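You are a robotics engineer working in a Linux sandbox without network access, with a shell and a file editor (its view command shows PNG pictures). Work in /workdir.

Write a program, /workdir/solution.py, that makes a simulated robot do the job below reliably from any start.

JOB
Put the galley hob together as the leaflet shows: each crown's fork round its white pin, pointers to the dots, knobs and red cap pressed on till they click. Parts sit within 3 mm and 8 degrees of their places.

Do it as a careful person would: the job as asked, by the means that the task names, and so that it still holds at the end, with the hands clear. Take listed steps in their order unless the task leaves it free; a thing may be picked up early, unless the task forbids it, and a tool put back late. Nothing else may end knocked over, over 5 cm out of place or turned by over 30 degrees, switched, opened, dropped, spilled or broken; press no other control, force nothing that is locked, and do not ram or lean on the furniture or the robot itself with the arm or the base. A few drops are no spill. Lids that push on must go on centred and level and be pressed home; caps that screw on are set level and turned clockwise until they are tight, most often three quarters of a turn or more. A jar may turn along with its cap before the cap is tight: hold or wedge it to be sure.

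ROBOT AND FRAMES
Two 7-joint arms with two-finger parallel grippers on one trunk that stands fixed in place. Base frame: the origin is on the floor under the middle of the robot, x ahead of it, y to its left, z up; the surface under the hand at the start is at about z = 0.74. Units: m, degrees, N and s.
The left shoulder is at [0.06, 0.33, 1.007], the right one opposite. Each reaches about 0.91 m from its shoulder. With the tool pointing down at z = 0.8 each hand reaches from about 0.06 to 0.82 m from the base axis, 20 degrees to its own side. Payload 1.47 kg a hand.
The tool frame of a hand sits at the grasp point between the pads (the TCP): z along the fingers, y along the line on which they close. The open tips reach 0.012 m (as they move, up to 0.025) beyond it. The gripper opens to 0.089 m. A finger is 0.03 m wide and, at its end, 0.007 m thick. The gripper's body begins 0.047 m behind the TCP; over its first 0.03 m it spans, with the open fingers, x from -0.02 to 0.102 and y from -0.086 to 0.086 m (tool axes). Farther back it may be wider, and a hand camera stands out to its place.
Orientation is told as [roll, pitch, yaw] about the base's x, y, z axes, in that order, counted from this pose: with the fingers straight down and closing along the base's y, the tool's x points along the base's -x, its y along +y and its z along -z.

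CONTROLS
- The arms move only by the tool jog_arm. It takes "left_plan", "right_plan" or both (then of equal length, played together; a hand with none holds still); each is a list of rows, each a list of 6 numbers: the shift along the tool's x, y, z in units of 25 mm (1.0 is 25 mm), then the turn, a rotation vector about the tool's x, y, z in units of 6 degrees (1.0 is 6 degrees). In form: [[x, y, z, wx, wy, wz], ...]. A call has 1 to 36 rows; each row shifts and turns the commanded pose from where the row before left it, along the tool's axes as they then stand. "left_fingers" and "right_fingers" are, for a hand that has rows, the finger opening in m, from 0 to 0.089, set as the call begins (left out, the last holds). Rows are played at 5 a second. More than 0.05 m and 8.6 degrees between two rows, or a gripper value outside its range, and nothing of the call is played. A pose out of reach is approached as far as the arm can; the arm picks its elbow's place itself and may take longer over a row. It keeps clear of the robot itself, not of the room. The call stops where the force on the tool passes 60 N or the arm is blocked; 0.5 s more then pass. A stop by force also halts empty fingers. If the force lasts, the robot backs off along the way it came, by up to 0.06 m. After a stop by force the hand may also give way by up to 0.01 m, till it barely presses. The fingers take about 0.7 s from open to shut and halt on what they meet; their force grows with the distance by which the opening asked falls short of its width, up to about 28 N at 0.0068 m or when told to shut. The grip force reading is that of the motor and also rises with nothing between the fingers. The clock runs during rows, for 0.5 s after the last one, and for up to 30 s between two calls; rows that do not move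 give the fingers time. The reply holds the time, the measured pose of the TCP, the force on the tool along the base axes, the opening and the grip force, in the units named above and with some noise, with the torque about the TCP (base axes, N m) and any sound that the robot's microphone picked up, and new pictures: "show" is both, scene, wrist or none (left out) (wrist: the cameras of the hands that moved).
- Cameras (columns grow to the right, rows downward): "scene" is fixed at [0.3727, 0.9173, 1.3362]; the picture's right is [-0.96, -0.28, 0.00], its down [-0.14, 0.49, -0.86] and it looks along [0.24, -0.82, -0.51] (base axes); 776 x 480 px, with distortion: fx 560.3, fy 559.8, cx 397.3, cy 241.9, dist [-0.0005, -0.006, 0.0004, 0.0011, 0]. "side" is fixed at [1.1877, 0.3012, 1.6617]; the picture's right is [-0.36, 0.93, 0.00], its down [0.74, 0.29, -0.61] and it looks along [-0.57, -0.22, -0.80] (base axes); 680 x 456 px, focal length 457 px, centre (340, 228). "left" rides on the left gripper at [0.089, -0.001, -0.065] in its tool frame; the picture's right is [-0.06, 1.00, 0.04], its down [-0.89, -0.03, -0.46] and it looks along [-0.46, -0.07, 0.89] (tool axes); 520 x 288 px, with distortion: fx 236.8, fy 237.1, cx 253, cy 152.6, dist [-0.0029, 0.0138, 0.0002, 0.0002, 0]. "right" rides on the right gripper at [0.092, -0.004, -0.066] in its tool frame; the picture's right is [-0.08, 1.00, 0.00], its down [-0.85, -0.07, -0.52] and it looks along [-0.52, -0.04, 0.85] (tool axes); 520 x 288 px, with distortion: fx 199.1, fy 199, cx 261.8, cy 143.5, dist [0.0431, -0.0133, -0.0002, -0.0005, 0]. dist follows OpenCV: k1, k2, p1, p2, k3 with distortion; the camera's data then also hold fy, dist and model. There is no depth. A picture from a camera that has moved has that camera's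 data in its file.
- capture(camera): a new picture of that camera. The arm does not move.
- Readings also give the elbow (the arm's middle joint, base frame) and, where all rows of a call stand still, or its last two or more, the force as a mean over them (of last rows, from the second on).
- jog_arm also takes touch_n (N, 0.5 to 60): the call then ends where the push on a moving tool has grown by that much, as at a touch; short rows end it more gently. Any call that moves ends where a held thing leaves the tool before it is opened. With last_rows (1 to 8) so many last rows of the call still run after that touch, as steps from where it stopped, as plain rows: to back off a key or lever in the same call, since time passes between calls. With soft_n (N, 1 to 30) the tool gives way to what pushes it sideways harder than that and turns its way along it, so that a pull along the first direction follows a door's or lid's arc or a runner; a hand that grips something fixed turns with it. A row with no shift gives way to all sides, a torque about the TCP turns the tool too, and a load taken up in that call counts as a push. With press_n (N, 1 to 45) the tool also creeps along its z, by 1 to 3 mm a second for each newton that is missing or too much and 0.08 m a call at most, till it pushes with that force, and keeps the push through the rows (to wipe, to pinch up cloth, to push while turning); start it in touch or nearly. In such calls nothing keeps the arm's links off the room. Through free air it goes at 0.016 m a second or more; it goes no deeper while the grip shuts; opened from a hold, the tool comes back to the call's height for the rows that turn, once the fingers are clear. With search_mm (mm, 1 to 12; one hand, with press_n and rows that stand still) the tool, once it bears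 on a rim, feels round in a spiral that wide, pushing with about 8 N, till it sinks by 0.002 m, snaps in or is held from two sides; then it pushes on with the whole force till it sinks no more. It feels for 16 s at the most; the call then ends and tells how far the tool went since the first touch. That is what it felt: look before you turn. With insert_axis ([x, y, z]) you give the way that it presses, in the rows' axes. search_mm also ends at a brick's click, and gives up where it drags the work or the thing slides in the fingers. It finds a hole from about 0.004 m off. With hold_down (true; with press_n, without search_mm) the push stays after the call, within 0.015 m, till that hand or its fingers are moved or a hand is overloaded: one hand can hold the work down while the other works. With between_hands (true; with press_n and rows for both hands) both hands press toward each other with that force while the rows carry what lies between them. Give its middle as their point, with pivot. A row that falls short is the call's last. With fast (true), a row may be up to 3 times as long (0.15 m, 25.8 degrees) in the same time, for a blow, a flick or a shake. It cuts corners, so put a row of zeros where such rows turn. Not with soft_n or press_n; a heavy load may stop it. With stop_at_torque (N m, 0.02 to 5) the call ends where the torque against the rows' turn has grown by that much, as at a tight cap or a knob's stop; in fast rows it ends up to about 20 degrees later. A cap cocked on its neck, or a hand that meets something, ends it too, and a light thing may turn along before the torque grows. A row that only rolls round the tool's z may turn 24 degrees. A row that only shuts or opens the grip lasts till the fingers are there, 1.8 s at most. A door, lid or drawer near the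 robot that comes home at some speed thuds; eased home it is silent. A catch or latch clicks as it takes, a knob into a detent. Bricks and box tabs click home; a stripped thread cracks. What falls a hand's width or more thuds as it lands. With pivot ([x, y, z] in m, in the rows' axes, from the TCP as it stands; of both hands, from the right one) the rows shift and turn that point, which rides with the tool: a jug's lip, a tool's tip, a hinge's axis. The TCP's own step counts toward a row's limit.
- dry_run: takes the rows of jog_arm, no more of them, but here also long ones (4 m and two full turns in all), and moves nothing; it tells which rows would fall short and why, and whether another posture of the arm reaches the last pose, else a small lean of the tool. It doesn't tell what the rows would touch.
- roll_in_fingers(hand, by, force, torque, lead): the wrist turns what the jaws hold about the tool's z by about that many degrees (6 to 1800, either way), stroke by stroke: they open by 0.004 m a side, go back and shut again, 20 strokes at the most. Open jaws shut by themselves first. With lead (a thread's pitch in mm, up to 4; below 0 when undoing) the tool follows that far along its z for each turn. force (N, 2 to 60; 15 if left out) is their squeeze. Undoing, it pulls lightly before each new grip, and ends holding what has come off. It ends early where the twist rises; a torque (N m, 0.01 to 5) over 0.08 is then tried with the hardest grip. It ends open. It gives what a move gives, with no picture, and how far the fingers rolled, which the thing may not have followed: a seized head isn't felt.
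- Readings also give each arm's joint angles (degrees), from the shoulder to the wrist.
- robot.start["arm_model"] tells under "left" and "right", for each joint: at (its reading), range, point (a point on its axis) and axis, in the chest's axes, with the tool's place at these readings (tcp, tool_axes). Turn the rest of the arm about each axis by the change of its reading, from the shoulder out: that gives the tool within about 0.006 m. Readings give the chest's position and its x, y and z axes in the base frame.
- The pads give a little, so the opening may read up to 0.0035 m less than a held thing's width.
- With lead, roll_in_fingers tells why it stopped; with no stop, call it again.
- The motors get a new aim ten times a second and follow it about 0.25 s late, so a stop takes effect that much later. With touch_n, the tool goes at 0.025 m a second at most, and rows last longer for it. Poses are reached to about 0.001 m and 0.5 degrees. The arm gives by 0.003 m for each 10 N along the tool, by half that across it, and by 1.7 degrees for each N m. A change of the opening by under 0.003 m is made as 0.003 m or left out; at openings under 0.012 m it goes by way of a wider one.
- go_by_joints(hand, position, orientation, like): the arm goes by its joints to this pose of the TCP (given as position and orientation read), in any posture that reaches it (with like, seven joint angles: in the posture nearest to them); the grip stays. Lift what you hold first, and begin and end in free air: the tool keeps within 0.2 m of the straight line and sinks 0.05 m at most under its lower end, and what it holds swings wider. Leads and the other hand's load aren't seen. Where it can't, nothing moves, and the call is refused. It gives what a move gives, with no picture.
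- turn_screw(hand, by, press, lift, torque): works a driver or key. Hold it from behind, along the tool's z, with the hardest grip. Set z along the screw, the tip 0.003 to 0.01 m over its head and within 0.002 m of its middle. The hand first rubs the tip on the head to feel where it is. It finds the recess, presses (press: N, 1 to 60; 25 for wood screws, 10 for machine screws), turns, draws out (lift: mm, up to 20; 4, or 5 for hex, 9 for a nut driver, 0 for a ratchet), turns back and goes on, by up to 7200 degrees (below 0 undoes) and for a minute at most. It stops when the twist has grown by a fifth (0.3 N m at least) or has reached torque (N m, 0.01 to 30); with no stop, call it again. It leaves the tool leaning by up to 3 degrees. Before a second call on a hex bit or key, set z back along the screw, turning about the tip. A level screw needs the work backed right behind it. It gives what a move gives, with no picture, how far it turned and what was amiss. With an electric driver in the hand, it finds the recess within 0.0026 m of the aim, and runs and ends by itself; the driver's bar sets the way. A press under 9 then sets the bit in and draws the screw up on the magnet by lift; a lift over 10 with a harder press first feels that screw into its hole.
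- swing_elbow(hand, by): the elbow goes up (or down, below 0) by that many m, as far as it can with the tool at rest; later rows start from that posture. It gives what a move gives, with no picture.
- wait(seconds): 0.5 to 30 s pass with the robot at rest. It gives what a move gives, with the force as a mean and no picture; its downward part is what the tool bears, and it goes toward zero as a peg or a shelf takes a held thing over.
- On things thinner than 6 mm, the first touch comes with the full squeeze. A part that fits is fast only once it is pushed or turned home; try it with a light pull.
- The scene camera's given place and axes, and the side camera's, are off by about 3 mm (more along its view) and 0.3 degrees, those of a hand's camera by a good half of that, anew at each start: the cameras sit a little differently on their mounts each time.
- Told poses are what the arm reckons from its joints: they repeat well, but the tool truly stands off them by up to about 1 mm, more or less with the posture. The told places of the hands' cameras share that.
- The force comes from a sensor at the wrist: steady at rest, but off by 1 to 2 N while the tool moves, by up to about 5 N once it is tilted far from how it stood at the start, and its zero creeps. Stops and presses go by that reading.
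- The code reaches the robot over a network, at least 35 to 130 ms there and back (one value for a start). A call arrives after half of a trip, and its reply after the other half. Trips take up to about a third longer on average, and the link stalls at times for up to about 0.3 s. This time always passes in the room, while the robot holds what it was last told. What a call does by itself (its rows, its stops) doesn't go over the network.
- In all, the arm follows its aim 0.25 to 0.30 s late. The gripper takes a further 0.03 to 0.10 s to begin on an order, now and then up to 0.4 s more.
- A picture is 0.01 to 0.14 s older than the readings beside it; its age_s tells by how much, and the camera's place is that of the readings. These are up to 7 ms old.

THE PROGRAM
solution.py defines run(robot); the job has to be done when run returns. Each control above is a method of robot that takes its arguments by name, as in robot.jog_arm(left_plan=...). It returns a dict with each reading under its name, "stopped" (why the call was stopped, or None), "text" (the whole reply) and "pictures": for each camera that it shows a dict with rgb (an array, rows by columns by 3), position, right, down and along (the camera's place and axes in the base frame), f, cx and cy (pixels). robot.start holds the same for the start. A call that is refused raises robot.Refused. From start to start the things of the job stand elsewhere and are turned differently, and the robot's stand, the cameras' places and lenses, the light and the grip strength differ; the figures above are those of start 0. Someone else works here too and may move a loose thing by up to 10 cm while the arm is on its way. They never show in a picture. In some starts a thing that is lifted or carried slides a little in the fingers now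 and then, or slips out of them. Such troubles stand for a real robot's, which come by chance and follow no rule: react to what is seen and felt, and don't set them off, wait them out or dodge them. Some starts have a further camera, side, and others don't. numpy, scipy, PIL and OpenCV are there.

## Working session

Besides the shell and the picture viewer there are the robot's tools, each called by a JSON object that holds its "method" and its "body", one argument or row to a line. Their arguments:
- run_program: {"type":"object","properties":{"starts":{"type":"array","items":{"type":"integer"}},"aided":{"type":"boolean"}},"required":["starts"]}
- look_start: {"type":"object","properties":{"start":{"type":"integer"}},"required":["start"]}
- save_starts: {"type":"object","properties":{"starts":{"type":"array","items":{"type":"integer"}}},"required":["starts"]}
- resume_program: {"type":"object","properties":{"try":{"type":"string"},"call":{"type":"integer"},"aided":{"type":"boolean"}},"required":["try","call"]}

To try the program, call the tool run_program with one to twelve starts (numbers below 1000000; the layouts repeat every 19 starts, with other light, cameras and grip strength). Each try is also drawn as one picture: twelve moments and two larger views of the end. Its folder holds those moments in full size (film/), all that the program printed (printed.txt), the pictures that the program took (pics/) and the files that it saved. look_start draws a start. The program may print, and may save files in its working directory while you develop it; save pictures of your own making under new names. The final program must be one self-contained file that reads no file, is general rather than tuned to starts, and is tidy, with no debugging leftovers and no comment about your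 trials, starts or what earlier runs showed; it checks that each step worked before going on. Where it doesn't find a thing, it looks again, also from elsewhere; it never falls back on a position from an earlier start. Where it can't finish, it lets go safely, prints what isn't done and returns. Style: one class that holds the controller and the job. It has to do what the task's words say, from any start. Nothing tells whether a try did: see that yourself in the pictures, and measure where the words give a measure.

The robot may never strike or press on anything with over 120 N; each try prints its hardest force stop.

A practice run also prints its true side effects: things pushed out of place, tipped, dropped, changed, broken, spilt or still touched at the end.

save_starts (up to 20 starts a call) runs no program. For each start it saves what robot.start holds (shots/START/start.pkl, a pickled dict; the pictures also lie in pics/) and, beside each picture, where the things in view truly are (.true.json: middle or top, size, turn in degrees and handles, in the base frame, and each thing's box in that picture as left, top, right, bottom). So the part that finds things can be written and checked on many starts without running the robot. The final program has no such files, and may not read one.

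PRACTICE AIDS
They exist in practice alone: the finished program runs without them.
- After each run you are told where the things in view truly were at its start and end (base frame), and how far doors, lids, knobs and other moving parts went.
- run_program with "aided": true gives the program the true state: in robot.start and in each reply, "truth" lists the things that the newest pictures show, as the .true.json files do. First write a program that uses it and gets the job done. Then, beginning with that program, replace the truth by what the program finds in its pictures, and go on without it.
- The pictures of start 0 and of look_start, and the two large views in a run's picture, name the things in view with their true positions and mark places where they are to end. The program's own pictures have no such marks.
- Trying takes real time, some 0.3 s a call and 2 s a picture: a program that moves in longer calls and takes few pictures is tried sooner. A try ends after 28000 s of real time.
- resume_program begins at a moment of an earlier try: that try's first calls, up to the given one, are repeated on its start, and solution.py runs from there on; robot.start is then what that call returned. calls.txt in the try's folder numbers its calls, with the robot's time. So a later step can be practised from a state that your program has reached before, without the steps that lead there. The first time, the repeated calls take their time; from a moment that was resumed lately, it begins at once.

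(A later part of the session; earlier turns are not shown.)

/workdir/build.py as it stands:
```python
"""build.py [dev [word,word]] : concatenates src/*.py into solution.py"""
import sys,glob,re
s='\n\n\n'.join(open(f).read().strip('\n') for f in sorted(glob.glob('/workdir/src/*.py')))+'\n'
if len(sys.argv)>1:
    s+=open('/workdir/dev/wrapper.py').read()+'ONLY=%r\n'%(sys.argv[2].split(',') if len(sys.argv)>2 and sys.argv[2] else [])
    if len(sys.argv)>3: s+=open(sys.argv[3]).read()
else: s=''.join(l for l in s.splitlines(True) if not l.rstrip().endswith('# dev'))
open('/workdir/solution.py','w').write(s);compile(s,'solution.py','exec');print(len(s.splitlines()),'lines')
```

```bash
cd /workdir && python3 build.py && wc -c solution.py && cat src/a_geom.py src/b_model.py
```

```text
1529 lines
73846 solution.py
"""Puts a two-burner galley hob together with two arms.

The hand cameras survey the table and are calibrated on the hob itself. Every part is found by
fitting its 3-D outline to the edges in several pictures, is measured again in the fingers, is
seated by touch and is then checked by sight, in the leaflet's order.

Poses are 4 x 4 matrices in the base frame. Lengths are in metres and angles in degrees; the
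drawings of the parts are in millimetres at the kit's nominal size.
"""

from collections import namedtuple
from contextlib import suppress
from functools import lru_cache
from itertools import combinations, compress, product
from types import SimpleNamespace

import cv2
import numpy as np
from scipy.spatial.transform import Rotation

MM = 0.001
UP = np.array([0.0, 0.0, 1.0])


# --------------------------------------------------------------------------------- geometry

def rot(vector):
    """Rotation matrix of a rotation vector."""
    return cv2.Rodrigues(np.radians(np.asarray(vector, float)))[0]


def rotvec(matrix):
    return Rotation.from_matrix(matrix[:3, :3]).as_rotvec(degrees=True)


def pose(position=(0, 0, 0), axes=None):
    result = np.eye(4)
    result[:3, 3] = position
    if axes is not None:
        result[:3, :3] = axes
    return result


def inverse(frame):
    return pose(-frame[:3, :3].T @ frame[:3, 3], frame[:3, :3].T)


def apply(frame, points):
    return np.asarray(points) @ frame[:3, :3].T + frame[:3, 3]


def shifted(frame, by):
    return pose(frame[:3, 3] + by, frame[:3, :3])


def at_height(frame, height):
    return shifted(frame, UP * (height - frame[2, 3]))


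def nudged(frame, change):
    """The frame shifted by change[:3] (mm) and turned about its origin by change[3:6]."""
    return pose(frame[:3, 3] + change[:3] * MM, rot(change[3:6]) @ frame[:3, :3])


def resized(frame, change):
    """The frame nudged by change[:6] and enlarged by change[6] per cent."""
    return nudged(frame, change) @ pose(axes=np.eye(3) * (1 + change[6] / 100))


def length(vector):
    return float(np.linalg.norm(vector))


def unit(vector):
    return vector / max(length(vector), 1e-12)


def level(angle):
    """Horizontal unit vector with this bearing."""
    return np.array([np.cos(np.radians(angle)), np.sin(np.radians(angle)), 0.0])


def bearing(vector):
    return float(np.degrees(np.arctan2(vector[1], vector[0])))


def wrap(angle, period=360):
    return (angle + period / 2) % period - period / 2


def swing(start, end):
    """Shortest rotation vector that takes one unit vector to another."""
    axis = np.cross(start, end)
    angle = np.degrees(np.arctan2(length(axis), start @ end))
    return unit(axis if length(axis) > 1e-9 else np.cross(start, [0.6, 0.8, 0])) * angle


def tilt(frame):
    return float(np.degrees(np.arccos(np.clip(frame[2, 2], -1, 1))))


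def apart(first, second):
    return length(first[:3, 3] - second[:3, 3])


# --------------------------------------------------------------------------------- drawings

# A convex piece of a drawing. Its look says how it stands out from what surrounds it.
Solid = namedtuple("Solid", "points low high round look")

# A kind of part. Its frame has the origin under its middle, z up and x along the fork or the
# pointer. It looks the same after a turn by `symmetry` (0: any turn), and it engages with its seat
# over the last `travel` of the way down.
Kind = namedtuple("Kind", "name family look solids radius height symmetry travel holds")

# A way to hold a part. The jaws meet it at the opening `width`, either side of a point that lies
# `aside` from its axis and at `height`. This point should be `depth` in from the fingertips and at
# least `inset` in from the sides of the pads, which may reach `drop` below it. The hand may be
# turned by `turns` against the part to pick it up, and by `seating` to put it in its seat.
Hold = namedtuple("Hold", "width aside height depth inset drop turns seating")

TURNS = range(0, 360, 15)
HOB_DEPTH, HOB_WIDTH, HOB_HEIGHT = 275, 400, 42.5
BURNER_X, BURNER_Y, SPINDLE_X, DOT_X, FOOT = 32.6, 98, -100.4, -74.8, 72
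GROMMETS = [(BURNER_X + x, side + y) for side in (BURNER_Y, -BURNER_Y)
            for x, y in product((FOOT, -FOOT), repeat=2)]
BOARD_THICKNESS = 6


def make_solid(points, is_round, look):
    return Solid(points, points.min(0), points.max(0), is_round, look)


def lathe(profile, look=None, x=0, y=0):
    """A turned piece with an upright axis, from its (radius, height) profile."""
    angles = np.linspace(0, 2 * np.pi, 48 if profile[0][0] > 15 else 24, endpoint=False)
    rings = [np.c_[x + radius * np.cos(angles), y + radius * np.sin(angles), 0 * angles + z]
             for radius, z in profile]
    return make_solid(np.vstack(rings) * MM, True, look)


def block(xs, ys, zs, look=None):
    return make_solid(np.array(list(product(xs, ys, zs))) * MM, False, look)


def transformed(solids, matrix):
    return [make_solid(solid.points @ matrix.T, solid.round, solid.look) for solid in solids]


def draw_hob(scale):
    solids = [block((-HOB_DEPTH / 2, HOB_DEPTH / 2), (-HOB_WIDTH / 2, HOB_WIDTH / 2), (-3, 0)),
              block((-125, 125), (-186, 186), (-HOB_HEIGHT, -1))]
    solids += [lathe([(7.9, 0), (7.9, 6), (6.9, 7)], "dark", x, y) for x, y in GROMMETS]
    for y, radius, bore in ((BURNER_Y, 26.2, 14.4), (-BURNER_Y, 18.9, 11.1)):
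        solids += [lathe([(radius, 0), (radius, 10.9)], None, BURNER_X, y),
                   lathe([(radius, 10.9)], "light", BURNER_X, y),
                   lathe([(bore, 10.9)], "dark", BURNER_X, y),
                   lathe([(2.5, 0), (2.5, 24.5)], None, BURNER_X - radius - 9.5, y),
                   lathe([(2.85, 0.1)], "dark", DOT_X, y)]
    for y in (BURNER_Y, 0, -BURNER_Y):
        solids += [lathe([(2.8, 3), (2.8, 11.2)], "brass", SPINDLE_X, y),
                   lathe([(8, 3)], "light", SPINDLE_X, y)]
    return transformed(solids, np.eye(3) * scale)


def draw_kinds(scale):
    size = scale * MM

    def kind(name, family, look, solids, radius, height, symmetry, travel, *holds):
        return Kind(name, family, look, transformed(solids, np.eye(3) * scale), radius * size,
                    height * size, symmetry, travel * size, holds)

    def hold(*lengths, turns=TURNS, seating=TURNS):
        return Hold(*np.array(lengths) * size, turns, seating)

    def crown(name, radius, spigot, hole):
        solids = [lathe([(radius, 11), (radius, 22.3), (radius - 0.7, 23)], "brass"),
                  lathe([(spigot, 0), (spigot, 11)], "brass"), lathe([(hole, 23)], "any")]
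        solids += [block((radius - 1, radius + 11), (3.7 * side, 6.7 * side), (11.5, 15.2),
                         "brass") for side in (1, -1)]
        turns, seating = ([turn for turn in TURNS if abs(wrap(turn, 180)) <= most]
                          for most in (45, 30))
        return kind(name, "crown", "brass", solids, radius, 23, 360, 12,
                    hold(2 * radius, 0, 17, 7, 4.5, 11, turns=turns, seating=seating),
                    hold(2 * radius + 11, -5.5, 17, 7, 4.5, 11, turns=[90], seating=[]),
                    hold(2 * radius + 11, 5.5, 17, 7, 4.5, 11, turns=[270], seating=[]))

    def cap(name, radius):
        solids = [lathe([(radius, 5.7), (radius, 13.2), (0.7 * radius, 14.3), (1, 15.2)], "glossy"),
                  lathe([(10.5, 0), (10.5, 5.7)], "glossy")]
        return kind(name, "cap", "dark", solids, radius, 15.2, 0, 6,
                    hold(2 * radius, 0, 10, 3.8, 4.5, 4))

    quarter = [block((68.4, 75.8), (-75.8, 75.8), (22.9, 30.7), "dark"),
               block((24.3, 75.4), (-2.85, 2.85), (39.7, 46.7), "dark"),
               block((67, 75.4), (-2.85, 2.85), (30.7, 46.7), "dark"),
               lathe([(3, 0), (3, 22.9)], "dark", FOOT, FOOT)]
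    support = [solid for turn in range(4) for solid in transformed(quarter, rot(UP * 90 * turn))]
    ridge = [block((-15.9, 15.9), (-5.7, 5.7), (8.5, 21.5)), block((-15, 15), (-4, 4), (23.7,))]
    knob = [lathe([(17.7, 0), (17, 8.5)], "dark"),
            make_solid(np.vstack([piece.points for piece in ridge]), False, "dark"),
            block((1.9, 15), (-1.55, 1.55), (24.2,), "light")]
    button = [lathe([(9.25, 0), (9.25, 15), (8.25, 16)], "red"), lathe([(3.2, -0.01)], "dark")]
    kinds = [crown("large crown", 27.9, 13, 12.6), crown("small crown", 20.95, 9.7, 11.4),
             cap("large cap", 28.8), cap("small cap", 21.6),
             kind("pan support", "support", "dark", support, 76, 48, 90, 7,
                  hold(51.1, 49.85, 43.2, 7, 7, 7.5, turns=TURNS[::6]),
                  hold(51.1, -49.85, 43.2, 7, 7, 7.5, turns=TURNS[::6])),
             kind("knob", "knob", "dark", knob, 17.7, 24, 360, 8.2,
                  hold(12, 0, 17, 7, 15, 7.5, turns=[0, 180]),
                  hold(35, 0, 5, 3.5, 4.5, 3.5, seating=[])),
             kind("red cap", "button", "red", button, 9.25, 16, 0, 8, hold(18.8, 0, 10, 5, 4.5, 7))]
    return {entry.name: entry for entry in kinds}


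def tip_reach(opening):
    """How far the fingertips reach beyond the TCP: they swing on 55 mm links."""
    return np.sqrt(0.055 ** 2 - ((opening - 0.02) / 2) ** 2) - 0.03


def draw_fingers(opening):
    tip, half = tip_reach(opening) / MM, opening / 2 / MM
    pieces = [(15, 0, 7, -20, 0), (15, 0, 13, -62, -17), (17, 2, 26, -80, -46),
              (18, -half, 44, -100, -66)]
    return [block((-x, x), (side * (half + inner), side * (half + outer)),
                  (tip + back, tip + front))
            for side in (1, -1) for x, inner, outer, back, front in pieces]


def middle(kind, frame):
    return apply(frame, UP * kind.height * 0.6)


def corners(kind, frame):
    return apply(frame, np.vstack([solid.points for solid in kind.solids]))


def lowest(kind, frame):
    return corners(kind, frame)[:, 2].min()
```

```bash
cd /workdir && cat src/c_fit.py src/d_find.py
```

```text
# ------------------------------------------------------------------- outlines in pictures

def project(view, points):
    """Pixels of points that are given in the camera's frame."""
    depth = np.maximum(points[..., 2], 0.01)
    x = np.clip(points[..., 0] / depth, -4, 4)
    y = np.clip(points[..., 1] / depth, -4, 4)
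    k1, k2, p1, p2, k3 = view.distortion
    r2 = np.minimum(x * x + y * y, 2.6)
    gain = 1 + r2 * (k1 + r2 * (k2 + r2 * k3))
    u = x * gain + 2 * p1 * x * y + p2 * (r2 + 2 * x * x)
    v = y * gain + 2 * p2 * x * y + p1 * (r2 + 2 * y * y)
    return np.stack([u, v], -1) * view.focal + view.centre


def pixels(view, points):
    """Pixels of points that are given in the base frame."""
    return project(view, apply(inverse(view.camera), points))


def sample(image, where):
    where = where.astype(np.float32)
    return cv2.remap(image, where[..., 0], where[..., 1], cv2.INTER_LINEAR)


def is_free(mask, where):
    column, row = np.round(where).astype(int).T
    inside = (column >= 0) & (column < mask.shape[1]) & (row >= 0) & (row < mask.shape[0])
    return inside & (mask[row * inside, column * inside] > 0)


def blot(mask, view, solids, frame, margin=3):
    """Clears the mask where these solids show in the view."""
    to_camera = inverse(view.camera) @ frame
    for solid in solids:
        points = apply(to_camera, solid.points)
        if points[:, 2].max() > 0.02:
            hull = cv2.convexHull(np.round(project(view, points)).astype(np.int32))
            cv2.fillConvexPoly(mask, hull, 0)
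            cv2.polylines(mask, [hull], True, 0, 2 * margin + 1)


def masked(views, drawings, margin=3):
    """Copies of views in which drawings, given as (solids, frame), are masked out."""
    copies = [SimpleNamespace(**{**vars(view), "free": view.free.copy()}) for view in views]
    for view, drawing in product(copies, drawings):
        blot(view.free, view, *drawing, margin)
    return copies


def shade(colours, look):
    """How much each colour resembles a look, on a logarithmic scale."""
    red, green, blue = (colours[..., channel] + 12 for channel in range(3))
    if look == "brass":
        return np.log((red + green) / (2 * blue))
    if look == "red":
        return np.log(red / green)
    brightness = np.log(red + green + blue)
    return brightness if look == "light" else -brightness


def outline(view, solids, to_camera, spacing):
    """Points on the visible outline of a drawing: per look, (3-D points, pixels, normals)."""
    hulls = []
    for solid in solids:
        if solid.look is None:
            continue
        points = apply(to_camera, solid.points)
        flat = solid.high[2] - solid.low[2] < 1e-6
        facing = to_camera[:3, 2] @ unit(points.mean(0)) * (-1 if solid.low[2] >= 0 else 1)
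        if points[:, 2].min() < 0.03 or (flat and facing < 0.3):
            continue
        where = project(view, points)
        if (where.max(0) < 0).any() or (where.min(0) > view.free.shape[::-1]).any():
            continue
        order = cv2.convexHull(where.astype(np.float32), returnPoints=False)[:, 0]
        order = np.append(order, order[0])
        sides = np.diff(where[order], axis=0)
        lengths = np.hypot(*sides.T) + 1e-9
        normals = sides[:, ::-1] * [1, -1] / lengths[:, None]
        hulls.append((solid, flat, solid.points[order], where[order], lengths, normals))
    found = {}
    for solid, flat, ring, where, lengths, normals in hulls:
        run = np.append(0, np.cumsum(lengths))
        count = max(8, int(run[-1] / spacing))
        at = (np.arange(count) + 0.5) * run[-1] / count
        side = np.searchsorted(run, at) - 1
        share = ((at - run[side]) / lengths[side])[:, None]
        points = ring[side] + share * (ring[side + 1] - ring[side])
        spots = project(view, apply(to_camera, points))
        keep = is_free(view.free, spots)
        for other, other_flat, _, rim, _, outward in hulls:
            clear = (rim.min(0) > where.max(0)).any() or (rim.max(0) < where.min(0)).any()
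            if not (other is solid or flat or other_flat or clear):
                keep &= (spots @ outward.T - (rim[:-1] * outward).sum(1)).max(1) > 1.0
        found.setdefault(solid.look, []).append(np.c_[points, spots, normals[side]][keep])
    joined = {look: np.vstack(rows) for look, rows in found.items()}
    return {look: (rows[:, :3], rows[:, 3:5], rows[:, 5:]) for look, rows in joined.items()
            if len(rows)}


def find_edges(view, look, spots, normals, reach):
    """Offsets (pixels along the normals) and strengths (0 to 1) of the nearest fitting edges."""
    half = int(2 * reach) + 1
    steps = np.arange(-half - 4, half + 5) * 0.5
    profile = sample(view.image, spots[:, None] + steps[:, None] * normals[:, None])
    slope = np.linalg.norm(profile[:, 5:-3] - profile[:, 3:-5], axis=2)
    likeness = shade(profile, look)
    contrast = likeness[:, :-8] - likeness[:, 8:]
    expected, opposite = {"any": (0.6, 0.6), "glossy": (1, 0.5)}.get(look, (1, 0))
    contrast = np.maximum(contrast * expected, -contrast * opposite)
    before, peak, after = slope[:, :-2], slope[:, 1:-1], slope[:, 2:]
    sharp = peak / (profile[:, 5:-5].mean(2) + 12)
    strength = (peak >= before) * (peak > after) * np.minimum(contrast[:, 1:-1], 2.5 * sharp)
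    steps = steps[5:-5]
    best = np.argmax(np.tanh(strength / 0.6) * np.exp(-(steps / reach) ** 2), axis=1)
    pick = np.arange(len(best)), best
    bend = np.minimum(before[pick] - 2 * peak[pick] + after[pick], -1e-6)
    fraction = np.clip(0.5 * (before[pick] - after[pick]) / bend, -0.5, 0.5)
    strength = strength[pick] ** 2
    return steps[best] + 0.5 * fraction, strength / (strength + 0.12 ** 2)


def fit(views, solids, placing, spread, reaches, start=None, spacing=2.0):
    """Adjusts parameters until a drawing's outline lies on the edges in the views.

    placing(view, parameters) gives the drawing's frame in the camera's, and spread says how far
    each parameter is expected to lie from zero.
    """
    spread = np.asarray(spread, float)
    values = np.zeros(len(spread)) if start is None else np.array(start, float)
    for reach in reaches:
        slopes, offsets, weights = [], [], []
        for view in views:
            to_camera = placing(view, values)
            found = outline(view, solids, to_camera, spacing)
            if not found:
                continue
            varied = np.array([placing(view, values + step) for step in np.eye(len(values)) / 50])
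            for look, (points, spots, normals) in found.items():
                offset, strength = find_edges(view, look, spots, normals, reach)
                moved = points @ varied[:, :3, :3].transpose(0, 2, 1) + varied[:, None, :3, 3]
                slopes.append(((project(view, moved) - spots) * normals).sum(2).T * 50)
                offsets.append(offset)
                weights.append(strength)
        if not slopes:
            break
        slopes, offsets, weights = np.vstack(slopes), np.hstack(offsets), np.hstack(weights)
        change = np.zeros(len(values))
        for width in np.maximum(reach * np.array([0.7, 0.4, 0.25]), 0.45):
            weight = weights / (1 + ((offsets - slopes @ change) / width) ** 2) / (2 * width) ** 2
            change = np.linalg.solve((slopes.T * weight) @ slopes + np.diag(spread ** -2),
                                     slopes.T @ (weight * offsets) - values / spread ** 2)
        values = values + change
    return values


def agreement(views, solids, frame, tolerance=1.0):
    """Share of a drawing's visible outline that lies on edges, and the number of points seen."""
    marks = []
    for view in views:
        for look, (_, spots, normals) in outline(view, solids, inverse(view.camera) @ frame,
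                                                 1.5).items():
            offset, strength = find_edges(view, look, spots, normals, 2 * tolerance)
            marks.extend(strength * np.exp(-0.5 * (offset / tolerance) ** 2))
    return (float(np.mean(marks)) if marks else 0.0), len(marks)


def fit_pose(views, solids, frame, spread, reaches):
    change = fit(views, solids, lambda view, by: inverse(view.camera) @ nudged(frame, by),
                 spread, reaches)
    return nudged(frame, change)


# --------------------------------------------------------------------------- finding things

CLEAR_MATCH, FAIR_MATCH, FAINT_MATCH = 0.65, 0.52, 0.33
CELL = 0.002
MAP_X, MAP_Y = np.arange(0.30, 1.0, CELL), np.arange(-0.85, 0.95, CELL)

# The round mark under a cap: its look and least contrast, its height (in cap heights) if the cap
# is turned over, and the rings (in its radii) whose weighted sum measures that contrast.
UNDERSIDES = {"cap": ("light", 0.04, 1.24, (0.4, 0.8, 1.2, 1.6), (-1 / 3, 1, -1, 1 / 3)),
              "button": ("dark", 0.07, 1, (0.45, 1.9), (1, -1))}


def overhead(views, height):
    """The views blended into one picture of a level plane, and where that is covered."""
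    plane = np.stack(np.meshgrid(MAP_X, MAP_Y, [height], indexing="ij"), -1)[:, :, 0]
    total, weights = 0, 0
    for view in views:
        where = pixels(view, plane)
        rays = plane - view.camera[:3, 3]
        steepness = rays[..., 2] ** 2 / (rays ** 2).sum(-1)
        feather = np.minimum(cv2.distanceTransform(view.free, cv2.DIST_L2, 3) / 30, 1) ** 2
        weight = (sample(feather, where) * steepness ** 8).astype(np.float32)
        total = total + sample(view.image, where) * weight[..., None]
        weights = weights + weight
    return total / np.maximum(weights, 1e-9)[..., None], weights > 1e-6


def peaks(response, count, floor, gap):
    """Map cells of the highest local maxima."""
    size = int(gap / CELL) * 2 + 1
    highest = cv2.dilate(response, np.ones((size, size), np.uint8))
    cells = np.argwhere((response >= highest) & (response > floor))
    return cells[np.argsort(-response[tuple(cells.T)])[:count]]


def disc_response(picture, covered, look, radius):
    """How much each cell is the middle of a disc of this look and radius."""
    likeness = cv2.GaussianBlur(shade(picture, look), (0, 0), 0.7)
    valid = cv2.erode(covered.astype(np.uint8), np.ones((5, 5), np.uint8))
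    contrasts = []
    for angle in range(0, 360, 20):
        inner, outer = (tuple(np.round(level(angle)[:2] * r / CELL).astype(int))
                        for r in (radius * 0.9 - 0.003, radius * 1.05 + 0.004))
        step = np.roll(likeness, inner, (0, 1)) - np.roll(likeness, outer, (0, 1))
        contrasts.append(np.tanh(step / 0.3) * np.roll(valid, outer, (0, 1)))
    return (np.sort(contrasts, axis=0)[:14].mean(0) * valid).astype(np.float32)


def hob_guesses(view, height):
    """Poses and sizes at which the hob's rubber feet match dark spots in a view."""
    picture, covered = overhead([view], height)
    cells = peaks(disc_response(picture, covered, "dark", 0.009), 20, 0.35, 0.012)
    spots = MAP_X[cells[:, 0]] + 1j * MAP_Y[cells[:, 1]]
    pattern = np.array([complex(*grommet) for grommet in GROMMETS]) * MM
    guesses = []
    for (p, q), (a, b) in product(combinations(spots, 2), product(pattern, repeat=2)):
        gain = (q - p) / (b - a) if abs(b - a) > 0.14 else 0
        if 0.8 < abs(gain) < 1.2 and gain.real > 0:
            origin = p - gain * a
            misses = np.abs((origin + gain * pattern)[:, None] - spots).min(1)
            frame = pose([origin.real, origin.imag, height - 0.004],
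                         rot(UP * np.angle(gain, deg=True)))
            guesses.append((np.exp(-(misses / 0.005) ** 2).sum(), frame, abs(gain), view))
    return sorted(guesses, key=lambda guess: -guess[0])[:1]


def find_hob(views, height):
    """The hob's pose and size from overhead views, or None."""
    guesses = [guess for view in views for guess in hob_guesses(view, height) if guess[0] > 3.5]
    best, best_score = None, 0.5
    for _, frame, scale, view in sorted(guesses, key=lambda guess: -guess[0])[:3]:
        near = nearest_views(views, frame[:3, 3], 5)
        eye = view.camera[:3, 3]
        depths = [pose(eye + (frame[:3, 3] - eye) * gain, frame[:3, :3] * scale * gain)
                  for gain in np.arange(0.88, 1.121, 0.015)]
        solids = draw_hob(1)
        start = max(depths, key=lambda sized: agreement(near, solids, sized, 2.0)[0])
        change = fit(near, solids, lambda view, by: inverse(view.camera) @ resized(start, by),
                     [5, 5, 5, 0.1, 0.1, 2, 2], [5, 4, 3, 3])
        found = resized(start, change)
        score = agreement(near, solids, found, 2.0)[0]
        if score > best_score:
            scale = length(found[:3, 0])
            best, best_score = (pose(found[:3, 3], found[:3, :3] / scale), scale), score
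    return best


def nearest_views(views, point, count):
    showing = [view for view in views if is_free(view.free, pixels(view, point[None]))[0]]
    return sorted(showing, key=lambda view: length(view.camera[:3, 3] - point))[:count]


def part_guesses(kind, picture, covered, floor):
    """Upright poses at which an overhead picture suggests a part standing at this height."""
    if kind.family == "support":
        darkness = shade(picture, "dark")
        bars = np.tanh(cv2.morphologyEx(darkness, cv2.MORPH_TOPHAT, np.ones((11, 11))) / 0.3)
        half, turns = int(1.5 * kind.radius / CELL), range(0, 90, 3)
        responses = []
        for turn in turns:
            stencil = np.zeros((2 * half + 1,) * 2, np.float32)
            for solid in transformed(kind.solids, rot(UP * turn)):
                corners = np.round(solid.points[:, 1::-1] / CELL + half).astype(np.int32)
                cv2.fillConvexPoly(stencil, cv2.convexHull(corners), 1)
            halo = cv2.dilate(stencil, np.ones((15, 15))) - cv2.dilate(stencil, np.ones((7, 7)))
            responses.append(cv2.filter2D(bars * covered, -1,
                                          stencil / stencil.sum() - halo / halo.sum()))
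        response, turn = np.max(responses, 0), np.array(turns)[np.argmax(responses, 0)]
    else:
        response = disc_response(picture, covered, kind.look, kind.radius)
        turn = np.zeros(response.shape)
    return [pose([MAP_X[i], MAP_Y[j], floor], rot(UP * turn[i, j]))
            for i, j in peaks(response, 6, 0.22, max(kind.radius, 0.02))]


def match_part(views, kind, guess, ground, thorough=False):
    """The pose near a guess that fits the views best, and its score.

    A thorough match also tries the part on its side and upside down. A part counts as level
    unless another attitude fits clearly better without sinking it into the ground.
    """
    centre, floor = pose(UP * kind.height * 0.6), lowest(kind, guess)
    solids = [solid._replace(points=solid.points - centre[:3, 3]) for solid in kind.solids]
    body = solids[:3] if kind.family == "crown" else solids

    def score(frame):
        return likelihood(views, kind, frame @ inverse(centre))

    def merit(frame):
        overturned = tilt(frame) > 100 and kind.family not in UNDERSIDES
        sunk = -clearance(corners(kind, frame @ inverse(centre)), ground, 0)
        return score(frame) - (0.07 + 30 * sunk) * (tilt(frame) > 4) - 0.07 * overturned

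    def attitudes(angle, directions):
        upright = rot(UP * bearing(guess[:3, 0]))
        for direction in np.arange(directions) * 360 / directions:
            for spin in range(0, 360, 40) if kind.family == "knob" else [0]:
                axes = upright @ rot(level(direction) * angle) @ rot(UP * spin)
                start = pose(middle(kind, guess), axes)
                yield shifted(start, UP * (floor - lowest(kind, start @ inverse(centre))))

    def settle(starts, play, reaches):
        spread = [reaches[0]] * 3 + [play, play, 15]
        rough = [fit_pose(views, body, start, spread, reaches) for start in starts]
        results = []
        for frame in sorted(rough, key=score)[-2:]:
            frame = fit_pose(views, body, frame, spread, [5, 4, 3, 2])
            if kind.family == "crown":
                turn = fork_direction(views, kind, frame @ inverse(centre))
                frame = frame @ pose(axes=rot(UP * turn))
            results.append(fit_pose(views, solids, frame, spread, [2, 1.5, 1.5]))
        return max(results, key=merit)

    best = settle(attitudes(0, 1), 0.01, [7, 5, 3])
    tipped = settle([*attitudes(0, 1), guess @ centre], 15, [7, 5, 3])
    if merit(tipped) > merit(best) + 0.05 * (tilt(tipped) < 4 and kind.family != "support"):
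        best = tipped
    others = [(18, 8)] if kind.family == "support" else [(180, 1), (38, 6), (90, 8), (135, 6)]
    for angle, directions in others * thorough:
        if score(best) < CLEAR_MATCH or kind.family in UNDERSIDES:
            best = max(best, settle(attitudes(angle, directions), 15, [14, 9, 6, 4]), key=merit)
    if not kind.symmetry:
        best = pose(best[:3, 3], rot(swing(UP, best[:3, 2])) @ rot(UP * bearing(best[:3, 2])))
    return best @ inverse(centre), score(best)


def fork_direction(views, kind, frame):
    """Angle about a crown's axis at which two brass prongs stand out from its rim."""
    angles = np.arange(0, 360, 2)
    prong = (kind.solids[-1].low + kind.solids[-1].high) / 2
    probes = np.array([[prong[0] + out, prong[1] * side, prong[2]]
                       for side in (1, -1, 0, 2.1, -2.1) for out in (0, 0.002, 0.004)])
    points = apply(frame, np.array([probes @ rot(UP * angle).T for angle in angles]))
    total = np.zeros(len(angles))
    for view in views:
        where = pixels(view, points)
        brass = shade(sample(view.image, where), "brass").reshape(len(angles), 5, 3).mean(2)
        total += (brass[:, :2].min(1) - brass[:, 2:].mean(1)) * is_free(view.free, where[:, 7])
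    return angles[np.argmax(total)]


def underside_evidence(views, kind, frame):
    """From -1 to 1: whether a cap shows its spigot or bore underneath, and not on top."""
    look, contrast, mirrored, radii, weights = UNDERSIDES[kind.family]
    rings = np.multiply.outer(radii, [level(angle) * kind.solids[-1].high[0] for angle in TURNS])
    votes = []
    for view, (height, sign) in product(views, ((0, 1), (mirrored * kind.height, -1))):
        facing = sign * frame[:3, 2] @ unit(apply(frame, UP * height) - view.camera[:3, 3])
        where = pixels(view, apply(frame, rings + UP * height))
        if facing > 0.3 and is_free(view.free, where[0]).all():
            step = np.median(weights @ shade(sample(view.image, where), look))
            votes.append(sign * np.clip(step / contrast - 1, -1, 1))
    return float(np.mean(votes)) if votes else 0.0


def likelihood(views, kind, frame):
    """From 0 to about 1: how well a part at this pose explains the views."""
    score, count = agreement(views, kind.solids, frame, 0.8)
    if kind.family == "knob":
        pointer, seen = agreement(views, kind.solids[-1:], frame, 0.8)
        score = 0.65 * score + 0.35 * (pointer if seen else 0.6 * score)
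    if kind.family in UNDERSIDES:
        score += 0.12 * (underside_evidence(views, kind, frame) - 1)
    return score * min(1.0, count / 30)
```

```bash
cd /workdir && cat src/e_arm.py
```

```text
# ----------------------------------------------------------------------- reach and clearance

SIDE = {"left": 1, "right": -1}
SHOULDER = {hand: np.array([0.06, 0.33 * side, 1.007]) for hand, side in SIDE.items()}
UPPER_ARM, FOREARM, WRIST_OFFSET, HAND_LENGTH = 0.2977, 0.3512, 0.076, 0.247
FINGERS_DOWN = np.diag([-1.0, 1.0, -1.0])
WIDE_OPEN = 0.089
PAD_HALF_WIDTH = 0.015
LEANS = range(-24, 33, 8)
PINCH_LEANS = range(-60, 81, 10)


def tool_axes(heading, lean=0):
    """Fingers down with the camera toward the heading, then swung toward it by the lean."""
    return rot(UP * heading) @ rot([0, -lean, 0]) @ np.diag([1.0, -1.0, -1.0])


def split(tool):
    """A tool's attitude as the rotation vector away from upright, and its heading."""
    slant = swing(-UP, tool[:3, 2])
    return slant, bearing(rot(-slant) @ tool[:3, 0])


def leaning(tool):
    return 180 - tilt(tool)


def posture(hand, tool):
    """Joint angles of the elbow-up posture for a tool pose, and the shoulder-to-wrist span."""
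    x, y, z = tool[:3, :3].T
    spin = np.radians(np.arange(-180.0, 180.0, 2))
    link = np.outer(np.cos(spin), x) + np.outer(np.sin(spin), y)
    wrist = tool[:3, 3] - HAND_LENGTH * z - WRIST_OFFSET * link - SHOULDER[hand]
    span = np.linalg.norm(wrist, axis=1)
    chord = np.clip(span, 0.06, UPPER_ARM + FOREARM - 1e-6)

    def corner(first, second, opposite):
        return np.arccos((first ** 2 + second ** 2 - opposite ** 2) / (2 * first * second))

    rise, azimuth = np.arcsin(wrist[:, 2] / span), np.arctan2(wrist[:, 1], wrist[:, 0])
    slope = rise - corner(chord, FOREARM, UPPER_ARM) - np.radians(12.75)
    forearm = np.c_[np.cos(slope) * np.cos(azimuth), np.cos(slope) * np.sin(azimuth),
                    np.sin(slope)]
    hinge, across = np.cross(link, z), np.c_[-np.sin(azimuth), np.cos(azimuth), 0 * azimuth]
    miss = (forearm * hinge).sum(1)
    bend = np.arctan2((forearm * link).sum(1), forearm @ z)
    roll = np.arctan2((np.cross(across, hinge) * forearm).sum(1), (across * hinge).sum(1))
    i = np.argmin(np.abs(roll) + 7 * (bend < 0) + 20 * (miss * np.roll(miss, -1) > 0))
    side = SIDE[hand]
    angles = np.degrees([-side * azimuth[i], -rise[i] - corner(chord[i], UPPER_ARM, FOREARM), 0,
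                         -corner(UPPER_ARM, FOREARM, chord[i]), -side * roll[i], bend[i],
                         side * spin[i]])
    return angles + [0, 79.84, 0, 202.9, 0, 0, 0], span[i]


def strain(hand, tool):
    """Zero for an easy posture, more toward the arm's limits and infinite beyond them."""
    angles, span = posture(hand, tool)
    shares = np.array([(span - 0.590) / 0.035, (angles[3] - 135) / 17, (30 - angles[5]) / 14,
                       (abs(angles[4]) - 45) / 30, (abs(angles[6]) - 100) / 58]).clip(0)
    return np.inf if shares.max() > 1.2 else float((shares ** 2 + 30 * (shares - 1).clip(0)).sum())


def skin(solids, spacing):
    """Points spread over a drawing's surface."""
    points = []
    for solid in solids:
        if solid.round:
            points.append(solid.points[::2])
            continue
        counts = np.ceil((solid.high - solid.low) / spacing).astype(int) + 1
        grid = np.array(list(product(*map(np.linspace, solid.low, solid.high, counts))))
        points.append(grid[((grid == solid.low) | (grid == solid.high)).any(1)])
    return np.vstack(points)


@lru_cache(maxsize=None)
def hand_points(opening):
    """Points on the fingers and, with a margin, on the gripper's body, wrist and camera."""
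    fingers = draw_fingers(opening)
    body = [lathe([(min(45, 12 - z / 4), z) for z in range(-233, -79, 17)] + [(65, -250)]),
            block((68, 122), (-26, 26), (-104, -48))]
    return np.vstack([skin(fingers[::4], 0.005), skin(fingers, 0.011), skin(body, 0.011)])


def clearance(points, obstacles, enough=0.02):
    """The least distance from points to drawings, which are given as (solids, frame).

    The hand comes from above, so the space under an upright drawing counts as taken.
    """
    least = enough
    for solids, frame in obstacles:
        local = apply(inverse(frame), points)
        lows = np.array([solid.low for solid in solids]) - UP * 0.04 * (tilt(frame) < 5)
        highs = np.array([solid.high for solid in solids])
        local = local[((local > lows.min(0) - least) & (local < highs.max(0) + least)).all(1)]
        if not len(local):
            continue
        near = ((local.max(0) > lows - least) & (local.min(0) < highs + least)).all(1)
        for solid, low, high in compress(zip(solids, lows, highs), near):
            gaps = np.maximum(low - local, local - high)
            if solid.round:
                gaps[:, 0] = np.hypot(*(local - (low + high) / 2)[:, :2].T) - (high - low)[0] / 2
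                gaps[:, 1] = -1
            outside = np.linalg.norm(np.maximum(gaps, 0), axis=1)
            least = min(least, (outside + np.minimum(gaps.max(1), 0)).min())
    return least


def grasp(hold, lean, turn):
    """The tool's pose in a part's frame.

    Leaning pads take a part near their lower corner, so that this corner stays clear of whatever
    is under the part.
    """
    sine, cosine = max(abs(np.sin(np.radians(lean))), 1e-9), np.cos(np.radians(lean))
    inset = np.clip((hold.drop - hold.depth * cosine) / sine, hold.inset, PAD_HALF_WIDTH)
    depth = min(hold.depth, (hold.drop - inset * sine) / cosine)
    contact = pose(level(turn + 90) * hold.aside + UP * hold.height, tool_axes(turn, lean))
    return contact @ pose([np.sign(lean) * (PAD_HALF_WIDTH - inset), 0,
                           depth - tip_reach(hold.width)])


def fouls_fork(kind, hold, lean, turn):
    """Whether a pad that takes a crown by its rim would meet the fork."""
    if kind.family != "crown" or abs(wrap(turn, 180)) not in (30, 45):
        return False
    pads = apply(grasp(hold, lean, turn), hand_points(round(hold.width, 3)))
    return clearance(pads, [(kind.solids[-2:], np.eye(4))]) < 0.001


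def pinches(kind, frame):
    """Level pinches across a part in any attitude: tool pose, width and how unsure it is."""
    points = corners(kind, frame)
    for turn in TURNS:
        across = points @ level(turn + 90)
        first, second = (points[side > side.max() - 0.0008].mean(0) for side in (across, -across))
        width, centre = np.ptp(across), (first + second) / 2
        centre[2] = max(centre[2], points[:, 2].min() + 0.009)
        skew = length(np.cross(first - second, level(turn + 90))) / width
        for lean, shift in product(PINCH_LEANS, (-0.011, 0, 0.011)):
            if skew < 0.35 and width < WIDE_OPEN - 0.012:
                contact = pose(centre, tool_axes(turn, lean))
                tool = contact @ pose([shift, 0, 0.006 - tip_reach(width)])
                yield tool, width, 12 * skew + 60 * abs(shift)
```

```bash
cd /workdir && head -400 src/f_job.py
```

```text
# ----------------------------------------------------------------------------------- the job

# The leaflet's steps: label, kind, and the seat in the hob's frame (mm) with its bearing.
STEPS = [("large crown", "large crown", (BURNER_X, BURNER_Y, 1.1), 180),
         ("small crown", "small crown", (BURNER_X, -BURNER_Y, 1.1), 180),
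         ("large cap", "large cap", (BURNER_X, BURNER_Y, 18), 0),
         ("small cap", "small cap", (BURNER_X, -BURNER_Y, 18), 0),
         ("left pan support", "pan support", (BURNER_X, BURNER_Y, 0), 0),
         ("right pan support", "pan support", (BURNER_X, -BURNER_Y, 0), 0),
         ("left knob", "knob", (SPINDLE_X, BURNER_Y, 3), 0),
         ("right knob", "knob", (SPINDLE_X, -BURNER_Y, 3), 0),
         ("red cap", "red cap", (SPINDLE_X, 0, 3), 0)]

# Flat spots of the hob's top (mm) where a part can be set down and taken again.
LAYBYS = [(-92, 155, 0), (-92, -155, 0), (-92, 49, 0), (-92, -49, 0), (10, 0, 0)]

# The hand's turns and leans for the views of a part.
USUAL_VIEWS = (75, 0), (0, 30), (-75, 0)
EXTRA_VIEWS = (120, -10), (0, -10), (-120, -10)

REGRASP_COST = 3.0
STILL = [0.0] * 6
TABLE_GUESS = 0.74
TRIES_PER_PART = 16

# A part's move to a place (in the hob's frame), which is its seat if the move is final. The grasp
# is the tool's pose in the part's frame; the jaws should meet it within `slack` of the width.
Transfer = namedtuple("Transfer", "cost hand grasp width slack place final")


class HobFitter:
    """Works with one hand at a time, while the other waits beside the table."""

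    def __init__(self, robot):
        self.robot = robot
        self.reply = robot.start
        self.hand = "left"
        self.lens = {hand: np.eye(4) for hand in SIDE}
        self.hobs, self.hob_lost = {}, True
        self.scale, self.hob_solids, self.furniture = 1.0, [], []
        self.aims = {}
        self.parts = [SimpleNamespace(label=label, frame=None, lost=True, pressed=False, done=False)
                      for label, *_ in STEPS]
        self.held, self.in_hand, self.grip = None, None, 0.0
        self.sounds = ""
        self.failed_grasps = []

    # ------------------------------------------------------------------------------ moving

    def read(self, name):
        return self.reply[f"{self.hand}_{name}"]

    @property
    def tool(self):
        turn = Rotation.from_euler("xyz", self.read("orientation"), degrees=True)
        return pose(self.read("position"), turn.as_matrix() @ FINGERS_DOWN)

    @property
    def aim(self):
        """The commanded pose, which the arm follows in steps of 1 mm and half a degree."""
        lag = inverse(self.tool) @ self.aims.get(self.hand, self.tool)
        return self.tool @ pose(np.clip(lag[:3, 3], -0.0005, 0.0005),
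                                rot(np.clip(rotvec(lag), -0.3, 0.3)))

    @property
    def hob(self):
        return self.hobs[self.hand]

    @property
    def board_height(self):
        return self.hob[2, 3] - HOB_HEIGHT * MM * self.scale - 0.002

    @property
    def hob_top(self):
        return [(self.hob_solids[:1], self.hob)]

    @property
    def ground(self):
        return [(self.hob_solids[1:2] + self.furniture, self.hob)]

    @property
    def clicked(self):
        """Whether the part in work has snapped on, and has not popped off since."""
        return self.sounds.rfind("snap") > self.sounds.rfind("pop")

    def path(self, waypoints, step):
        """Poses at most a step apart, with the wrist turning the way that its range allows."""
        def coordinates(tool, wrist):
            slant, heading = split(tool)
            near = bearing(tool[:3, 3] - SHOULDER[self.hand]) + SIDE[self.hand] * wrist
            return np.array([*tool[:3, 3], *slant, near + wrap(heading - near)])

        poses, start = [], coordinates(self.aim, self.read("joint angles")[6])
        for goal in waypoints:
            end = coordinates(goal, posture(self.hand, goal)[0][6])
            if length((end - start)[:2]) < 0.05 and abs(wrap(end[6] - start[6])) < 12:
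                end[6] = start[6] + wrap(end[6] - start[6])
            count = int(max(length((end - start)[:3]) / step, length((end - start)[3:]) / 7.5)) + 1
            poses += [pose(at[:3], rot(at[3:6]) @ tool_axes(at[6]))
                      for at in np.linspace(start, end, count + 1)]
            start = end
        return poses[1:]

    def jog(self, rows, opening=None, **options):
        """Plays rows. True if they ran to their end."""
        options[f"{self.hand}_plan"] = rows
        if opening is not None:
            options[f"{self.hand}_fingers"] = float(np.clip(opening, 0, WIDE_OPEN))
        self.reply = self.robot.jog_arm(**options)
        self.sounds += str(self.reply.get("heard", ""))
        if self.reply["stopped"] or "press_n" in options:
            self.aims[self.hand] = self.tool
        if self.held and self.read("gripper_width") < self.grip - 0.006:
            self.held.frame, self.held = self.tool @ self.in_hand, None
            raise RuntimeError("it slipped out of the fingers")
        return not self.reply["stopped"]

    def move(self, *waypoints, step=0.04, look=False, **options):
        poses = [self.aim] + self.path(waypoints, step)
        changes = [inverse(start) @ end for start, end in zip(poses, poses[1:])]
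        rows = [np.r_[change[:3, 3] / 0.025, rotvec(change) / 6].tolist() for change in changes]
        rows += [STILL] * 2 * look
        self.aims[self.hand] = waypoints[-1]
        for first in range(0, len(rows), 36):
            if look and first + 36 >= len(rows):
                options["show"] = "wrist"
            if not self.jog(rows[first:first + 36], **options):
                log("      stop", self.read("contact_force"), goal=waypoints[-1], at=self.tool, q=self.read("joint angles"))  # dev
                return False
        log("      move", goal=waypoints[-1], at=self.tool, q=self.read("joint angles"))  # dev
        return True

    def travel(self, goal, opening=None, look=False):
        """Goes up, across and down to a goal. A held part stays as low as it can all the way."""
        start, step = self.aim, 0.022 if self.held else 0.04
        points = hand_points(round(max(opening or 0, self.read("gripper_width")), 2))
        if self.held:
            points = np.vstack([points, apply(self.in_hand, skin(self.held.kind.solids, 0.01))])
        crossing, least = [start] + self.path([goal], 0.02), min(start[2, 3], goal[2, 3])
        heights = [self.safe_height(tool, points, least) for tool in crossing]
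        if self.held:
            legs = [start[2, 3], *np.maximum(heights[:-1], heights[1:]), goal[2, 3]]
            route = [at_height(tool, height) for tool, *rise in zip(crossing, legs, legs[1:])
                     if np.ptp(rise) > 0.001 for height in rise]
        else:
            above, *route = (at_height(end, max(end[2, 3], *heights)) for end in (start, goal))
            if apart(start, above) > 0.002:
                self.move(above)
            self.raise_elbow()
        if not self.move(*route, goal, step=step, opening=opening, look=look):
            raise RuntimeError("the arm was stopped on its way")

    def safe_height(self, tool, points, least):
        """The least height at which points that ride with a tool are well clear of everything."""
        obstacles = self.obstacles(self.held)
        for height in least + np.arange(0, 0.2, 0.012):
            placed = apply(at_height(tool, height), points)
            if clearance(placed, obstacles, 0.014) >= 0.014 and not self.exposure(placed):
                break
        return height

    def raise_elbow(self):
        """Brings the arm back to its elbow-up posture, if it has drifted and the hand is high."""
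        tool = self.tool
        if abs(self.read("joint angles")[2]) > 35 and tool[2, 3] > 0.88 and not self.held:
            with suppress(self.robot.Refused):
                self.reply = self.robot.go_by_joints(
                    hand=self.hand, position=self.read("position"),
                    orientation=self.read("orientation"), like=posture(self.hand, tool)[0].tolist())

    def raised(self):
        return at_height(self.tool, max(self.tool[2, 3], 0.93))

    def park(self):
        side = SIDE[self.hand]
        self.move(self.raised(), pose([0.38, 0.55 * side, 1.03], tool_axes(35 * side)))
        self.raise_elbow()

    def use(self, hand):
        if hand != self.hand:
            self.park()
            self.hand = hand

    # ----------------------------------------------------------------------------- looking

    def view(self):
        """The newest picture of the working hand's camera."""
        picture = self.reply["pictures"][self.hand]
        axes = np.array([picture["right"], picture["down"], picture["along"]]).T
        told = pose(picture["position"], Rotation.from_matrix(axes).as_matrix())
        view = SimpleNamespace(
            hand=self.hand, told=told, camera=told @ self.lens[self.hand],
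            image=cv2.GaussianBlur(np.asarray(picture["rgb"], np.float32), (0, 0), 0.7),
            focal=np.array([picture["f"], picture.get("fy", picture["f"])]),
            centre=np.array([picture["cx"], picture["cy"]]),
            distortion=np.array(picture.get("dist", [0] * 5)))
        view.free = np.pad(np.ones(np.subtract(view.image.shape[:2], 8), np.uint8), 4)
        blot(view.free, view, draw_fingers(self.read("gripper_width")), self.tool, 4)
        keep(self, view, picture)  # dev
        return view

    def camera_mount(self, hand):
        """The camera's place and line of sight in the tool's frame."""
        start = self.robot.start
        picture = start["pictures"][hand]
        axes = Rotation.from_euler("xyz", start[f"{hand}_orientation"], degrees=True).as_matrix()
        offset = np.subtract(picture["position"], start[f"{hand}_position"])
        return np.array([offset, picture["along"]]) @ axes @ FINGERS_DOWN

    def look(self, point, distance, turn=0, lean=30):
        """A view of a point, from as near to the wished side and lean as is easy and clear."""
        place, sight = self.camera_mount(self.hand)
        azimuth = bearing(point - SHOULDER[self.hand])
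        choices = sorted(product(range(-120, 121, 15), range(-10, 66, 5), (0, 0.03, 0.07, 0.14)),
                         key=lambda c: abs(c[0] - turn) / 3 + abs(c[1] - lean) + 500 * c[2])
        for turn, lean, back in choices:
            axes = tool_axes(azimuth + turn, lean)
            tool = pose(point - axes @ (place + sight * (distance + back)), axes)
            points = apply(tool, hand_points(WIDE_OPEN))
            if (strain(self.hand, tool) < 1 and not self.exposure(points)
                    and clearance(points, self.obstacles()) >= 0.02):
                self.travel(tool, WIDE_OPEN, look=True)
                return self.view()
        raise RuntimeError("no view of it is within reach")

    def look_round(self, point, distance, angles=USUAL_VIEWS):
        """Views of a point at these turns and leans, from the side that the hand is turned to."""
        side = 1 if SIDE[self.hand] * self.read("joint angles")[6] > 0 else -1
        return [self.look(point, distance, turn * side, lean) for turn, lean in angles]

    def survey(self, shift=0.0):
        """Views of the whole work from above."""
        views = []
        for hand in sorted(SIDE, key=lambda hand: hand != self.hand):
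            self.use(hand)
            for column in range(6, 0, -1) if hand == "left" else range(-5, 1):
                near = column % 2
                point = np.array([0.70 - 0.14 * near + shift, 0.12 * column + shift, TABLE_GUESS])
                turn = -bearing(point - SHOULDER[hand])
                views.append(self.look(point, 0.35, turn, 30 - 5 * near))
        return views

    def measure_hob(self, views, frame, scale):
        """Fits the hob's pose and size together with the error in each camera's mounting."""
        solids, scales = draw_hob(scale), []
        for hand in sorted(SIDE, key=lambda hand: hand != self.hand):
            self.use(hand)
            own = [view for view in views if view.hand == hand]
            for x, y, distance, turn, lean in ((0, 0, 0.26, 0, 30), (-0.03, 0.04, 0.21, 75, 5),
                                               (-0.06, 0.04, 0.19, 0, 0),
                                               (-0.03, 0.04, 0.21, -75, 5),
                                               (0.03, 0.09, 0.18, 0, 25)):
                own.append(self.look(apply(frame, [x, y * SIDE[hand], 0]), distance, turn, lean))
            own = self.without_parts(own)

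            def placing(view, by):
                camera = view.told @ nudged(np.eye(4), by[7:])
                return inverse(camera) @ resized(frame, by)

            found = fit(own, solids, placing, [5, 5, 5, 0.1, 0.1, 1, 1, 2, 2, 2, 0.25, 0.25, 0.25],
                        [8, 6, 4, 3, 3, 2, 2, 1.5, 1.5])
            self.hobs[hand], self.lens[hand] = nudged(frame, found), nudged(np.eye(4), found[7:])
            scales.append(scale * (1 + found[6] / 100))
            log("calibrated", hand, found, scales)  # dev
        for view in views:
            view.camera = view.told @ self.lens[view.hand]
        self.set_scale(np.mean(scales))

    def set_scale(self, scale):
        board = -HOB_HEIGHT * scale
        self.scale, self.hob_solids = scale, draw_hob(scale)
        self.furniture = [block((-175, 150), (-410, 410), (board - 50, board - 3)),
                          block((-300, 500), (-900, 900), (board - 200, board - BOARD_THICKNESS))]
        kinds = draw_kinds(scale)
        for part, (_, name, seat, turn) in zip(self.parts, STEPS):
            part.kind, part.seat = kinds[name], pose(np.array(seat) * MM * scale, rot(UP * turn))

    def without_parts(self, views):
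        return masked(views, [(part.kind.solids, part.frame) for part in self.located()])

    def located(self):
        return [part for part in self.parts if part.frame is not None]

    def follow_hob(self, views):
        """The hob's pose as these views show it. If it has slid, the whole kit is taken along."""
        bare = self.without_parts(views)
        slid = fit_pose(bare, self.hob_solids, self.hob, [6, 6, 0.01, 0.01, 0.01, 2],
                        [14, 10, 7, 5, 3])
        results = []
        for start, bonus in ((self.hob, 0.05), (slid, 0)):
            frame = fit_pose(bare, self.hob_solids, start, [1, 1, 0.5, 0.03, 0.03, 0.2],
                             [3, 2, 1.5])
            results.append((agreement(bare, self.hob_solids, frame, 1.3)[0] + bonus, frame))
        score, frame = max(results, key=lambda result: result[0])
        log("  hob", (frame - self.hob)[:3, 3] / MM, rotvec(frame @ inverse(self.hob))[2], results[0][0], results[1][0], truth_hob(self, frame))  # dev
        if score < 0.25:
            self.hob_lost = True
            raise RuntimeError("the hob is not where it was")
        turn = rot(UP * rotvec(frame @ inverse(self.hob)))
        slide = pose(axes=turn)
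        slide[:2, 3] = (frame[:3, 3] - turn @ self.hob[:3, 3])[:2]
        self.hobs = {hand: slide @ hob for hand, hob in self.hobs.items()}
        for part in self.located():
            part.frame = slide @ part.frame
        return frame

    def matches(self, views, kinds, floors, thorough=False):
        """Poses at which overhead views show parts on floors of these heights, the best first."""
        found = []
        for kind, floor in product(kinds, floors):
            shown = masked(views, self.hob_top, 1) if floor < self.hob[2, 3] else views
            for guess in part_guesses(kind, *overhead(shown, floor + 0.65 * kind.height), floor):
                near = nearest_views(shown, middle(kind, guess), 3)
                frame, score = match_part(near, kind, guess, self.ground, thorough)
                if score > 0.2 and self.is_resting(kind, frame, 0.019):
                    found.append((score * min(len(near) / 2, 1), kind, frame))
        for score, kind, frame in sorted(found, key=lambda match: -match[0]): log("match", kind.name, frame, score, truth_error(self, kind, frame))  # dev
        return [match[1:] for match in sorted(found, key=lambda match: -match[0])]

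    def is_vacant(self, kind, frame):
        """Whether no known part already accounts for a match."""
        return all(
            length((middle(part.kind, part.frame) - middle(kind, frame))[:2])
            > 0.7 * (kind.radius + part.kind.radius) for part in self.located()
            if (part.kind.family == "support") == (kind.family == "support"))

    def find_kit(self):
        """Finds and measures the hob, and notes where the loose parts lie."""
        for shift in (0, 0.04, -0.04):
            views = self.survey(shift)
            found = find_hob(views, TABLE_GUESS + 0.052)
            if found:
                break
        else:
            raise RuntimeError("the hob was not found")
        self.hobs, self.hob_lost = dict.fromkeys(SIDE, found[0]), False
        self.set_scale(found[1])
        for part in self.parts:
            part.frame, part.lost = self.hob @ part.seat if part.done else None, not part.done
        self.measure_hob(views, *found)
        kinds = {part.kind.name: part.kind for part in self.parts if part.lost}
        for kind, frame in self.matches(views, kinds.values(), [self.board_height]):
            takers = [part for part in self.parts if part.lost and part.kind is kind]
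            if takers and self.is_vacant(kind, frame):
                takers[0].frame, takers[0].lost = frame, False
        for left, right in combinations(self.parts, 2):
            if left.kind is right.kind and not (left.done or right.lost):
                right.frame, left.frame = sorted([left.frame, right.frame], key=lambda f: f[1, 3])

    def is_beside_hob(self, part):
        return corners(part.kind, part.frame)[:, 2].max() < self.hob[2, 3]

    def showing(self, part, views):
        """The views with the hob's top masked out, if it can hide the part."""
        return masked(views, self.hob_top) if self.is_beside_hob(part) else views

    def is_resting(self, kind, frame, play):
        """Whether a part at this pose would lie on something, rather than hang in the air."""
        others = [obstacle for obstacle in self.obstacles() if obstacle[0] is not kind.solids]
        return clearance(apply(frame, skin(kind.solids, 0.01)), others) < play

    def measure(self, part):
        """Measures a part's pose from close by. Gives the views, or None if it is not there."""
        kind, views = part.kind, []
        distance = 0.23 if kind.family == "support" else 0.19
        for angles in (USUAL_VIEWS, EXTRA_VIEWS):
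            views += self.look_round(middle(kind, part.frame), distance, angles)
            frame, score = match_part(self.showing(part, views), kind, part.frame, self.ground,
                                      thorough=True)
            log("  measured", part.label, self.hand, frame, score, truth_error(self, kind, frame))  # dev
            if score < FAINT_MATCH or not self.is_resting(kind, frame, 0.012):
                return None
            part.frame = frame
            if score > CLEAR_MATCH and tilt(frame) < 4:
                break
        part.lost = score < FAIR_MATCH
        return None if part.lost else views

    def search(self, part):
        """Looks for a part around its last place, and then over the whole table."""
        for wide in (False, True)[part.frame is None:]:
            if wide:
                views = self.survey(np.random.uniform(-0.03, 0.03))
            else:
                views = self.look_round(np.append(part.frame[:2, 3], TABLE_GUESS), 0.33)
            part.frame = None
            floors = self.board_height, self.hob[2, 3]
            candidates = []
            for kind, frame in self.matches(views, [part.kind], floors, thorough=True):
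                if all(apart(frame, other) > kind.radius / 2 for other in candidates) and (
                        self.is_vacant(kind, frame) or apart(frame, self.hob @ part.seat) < 0.03):
                    candidates.append(frame)
            for part.frame in candidates[:3]:
                self.use(self.nearest_hand(part.frame))
                with suppress(RuntimeError):
                    if views := self.measure(part):
                        return views
            part.frame = None
        raise RuntimeError("it was not found")
```

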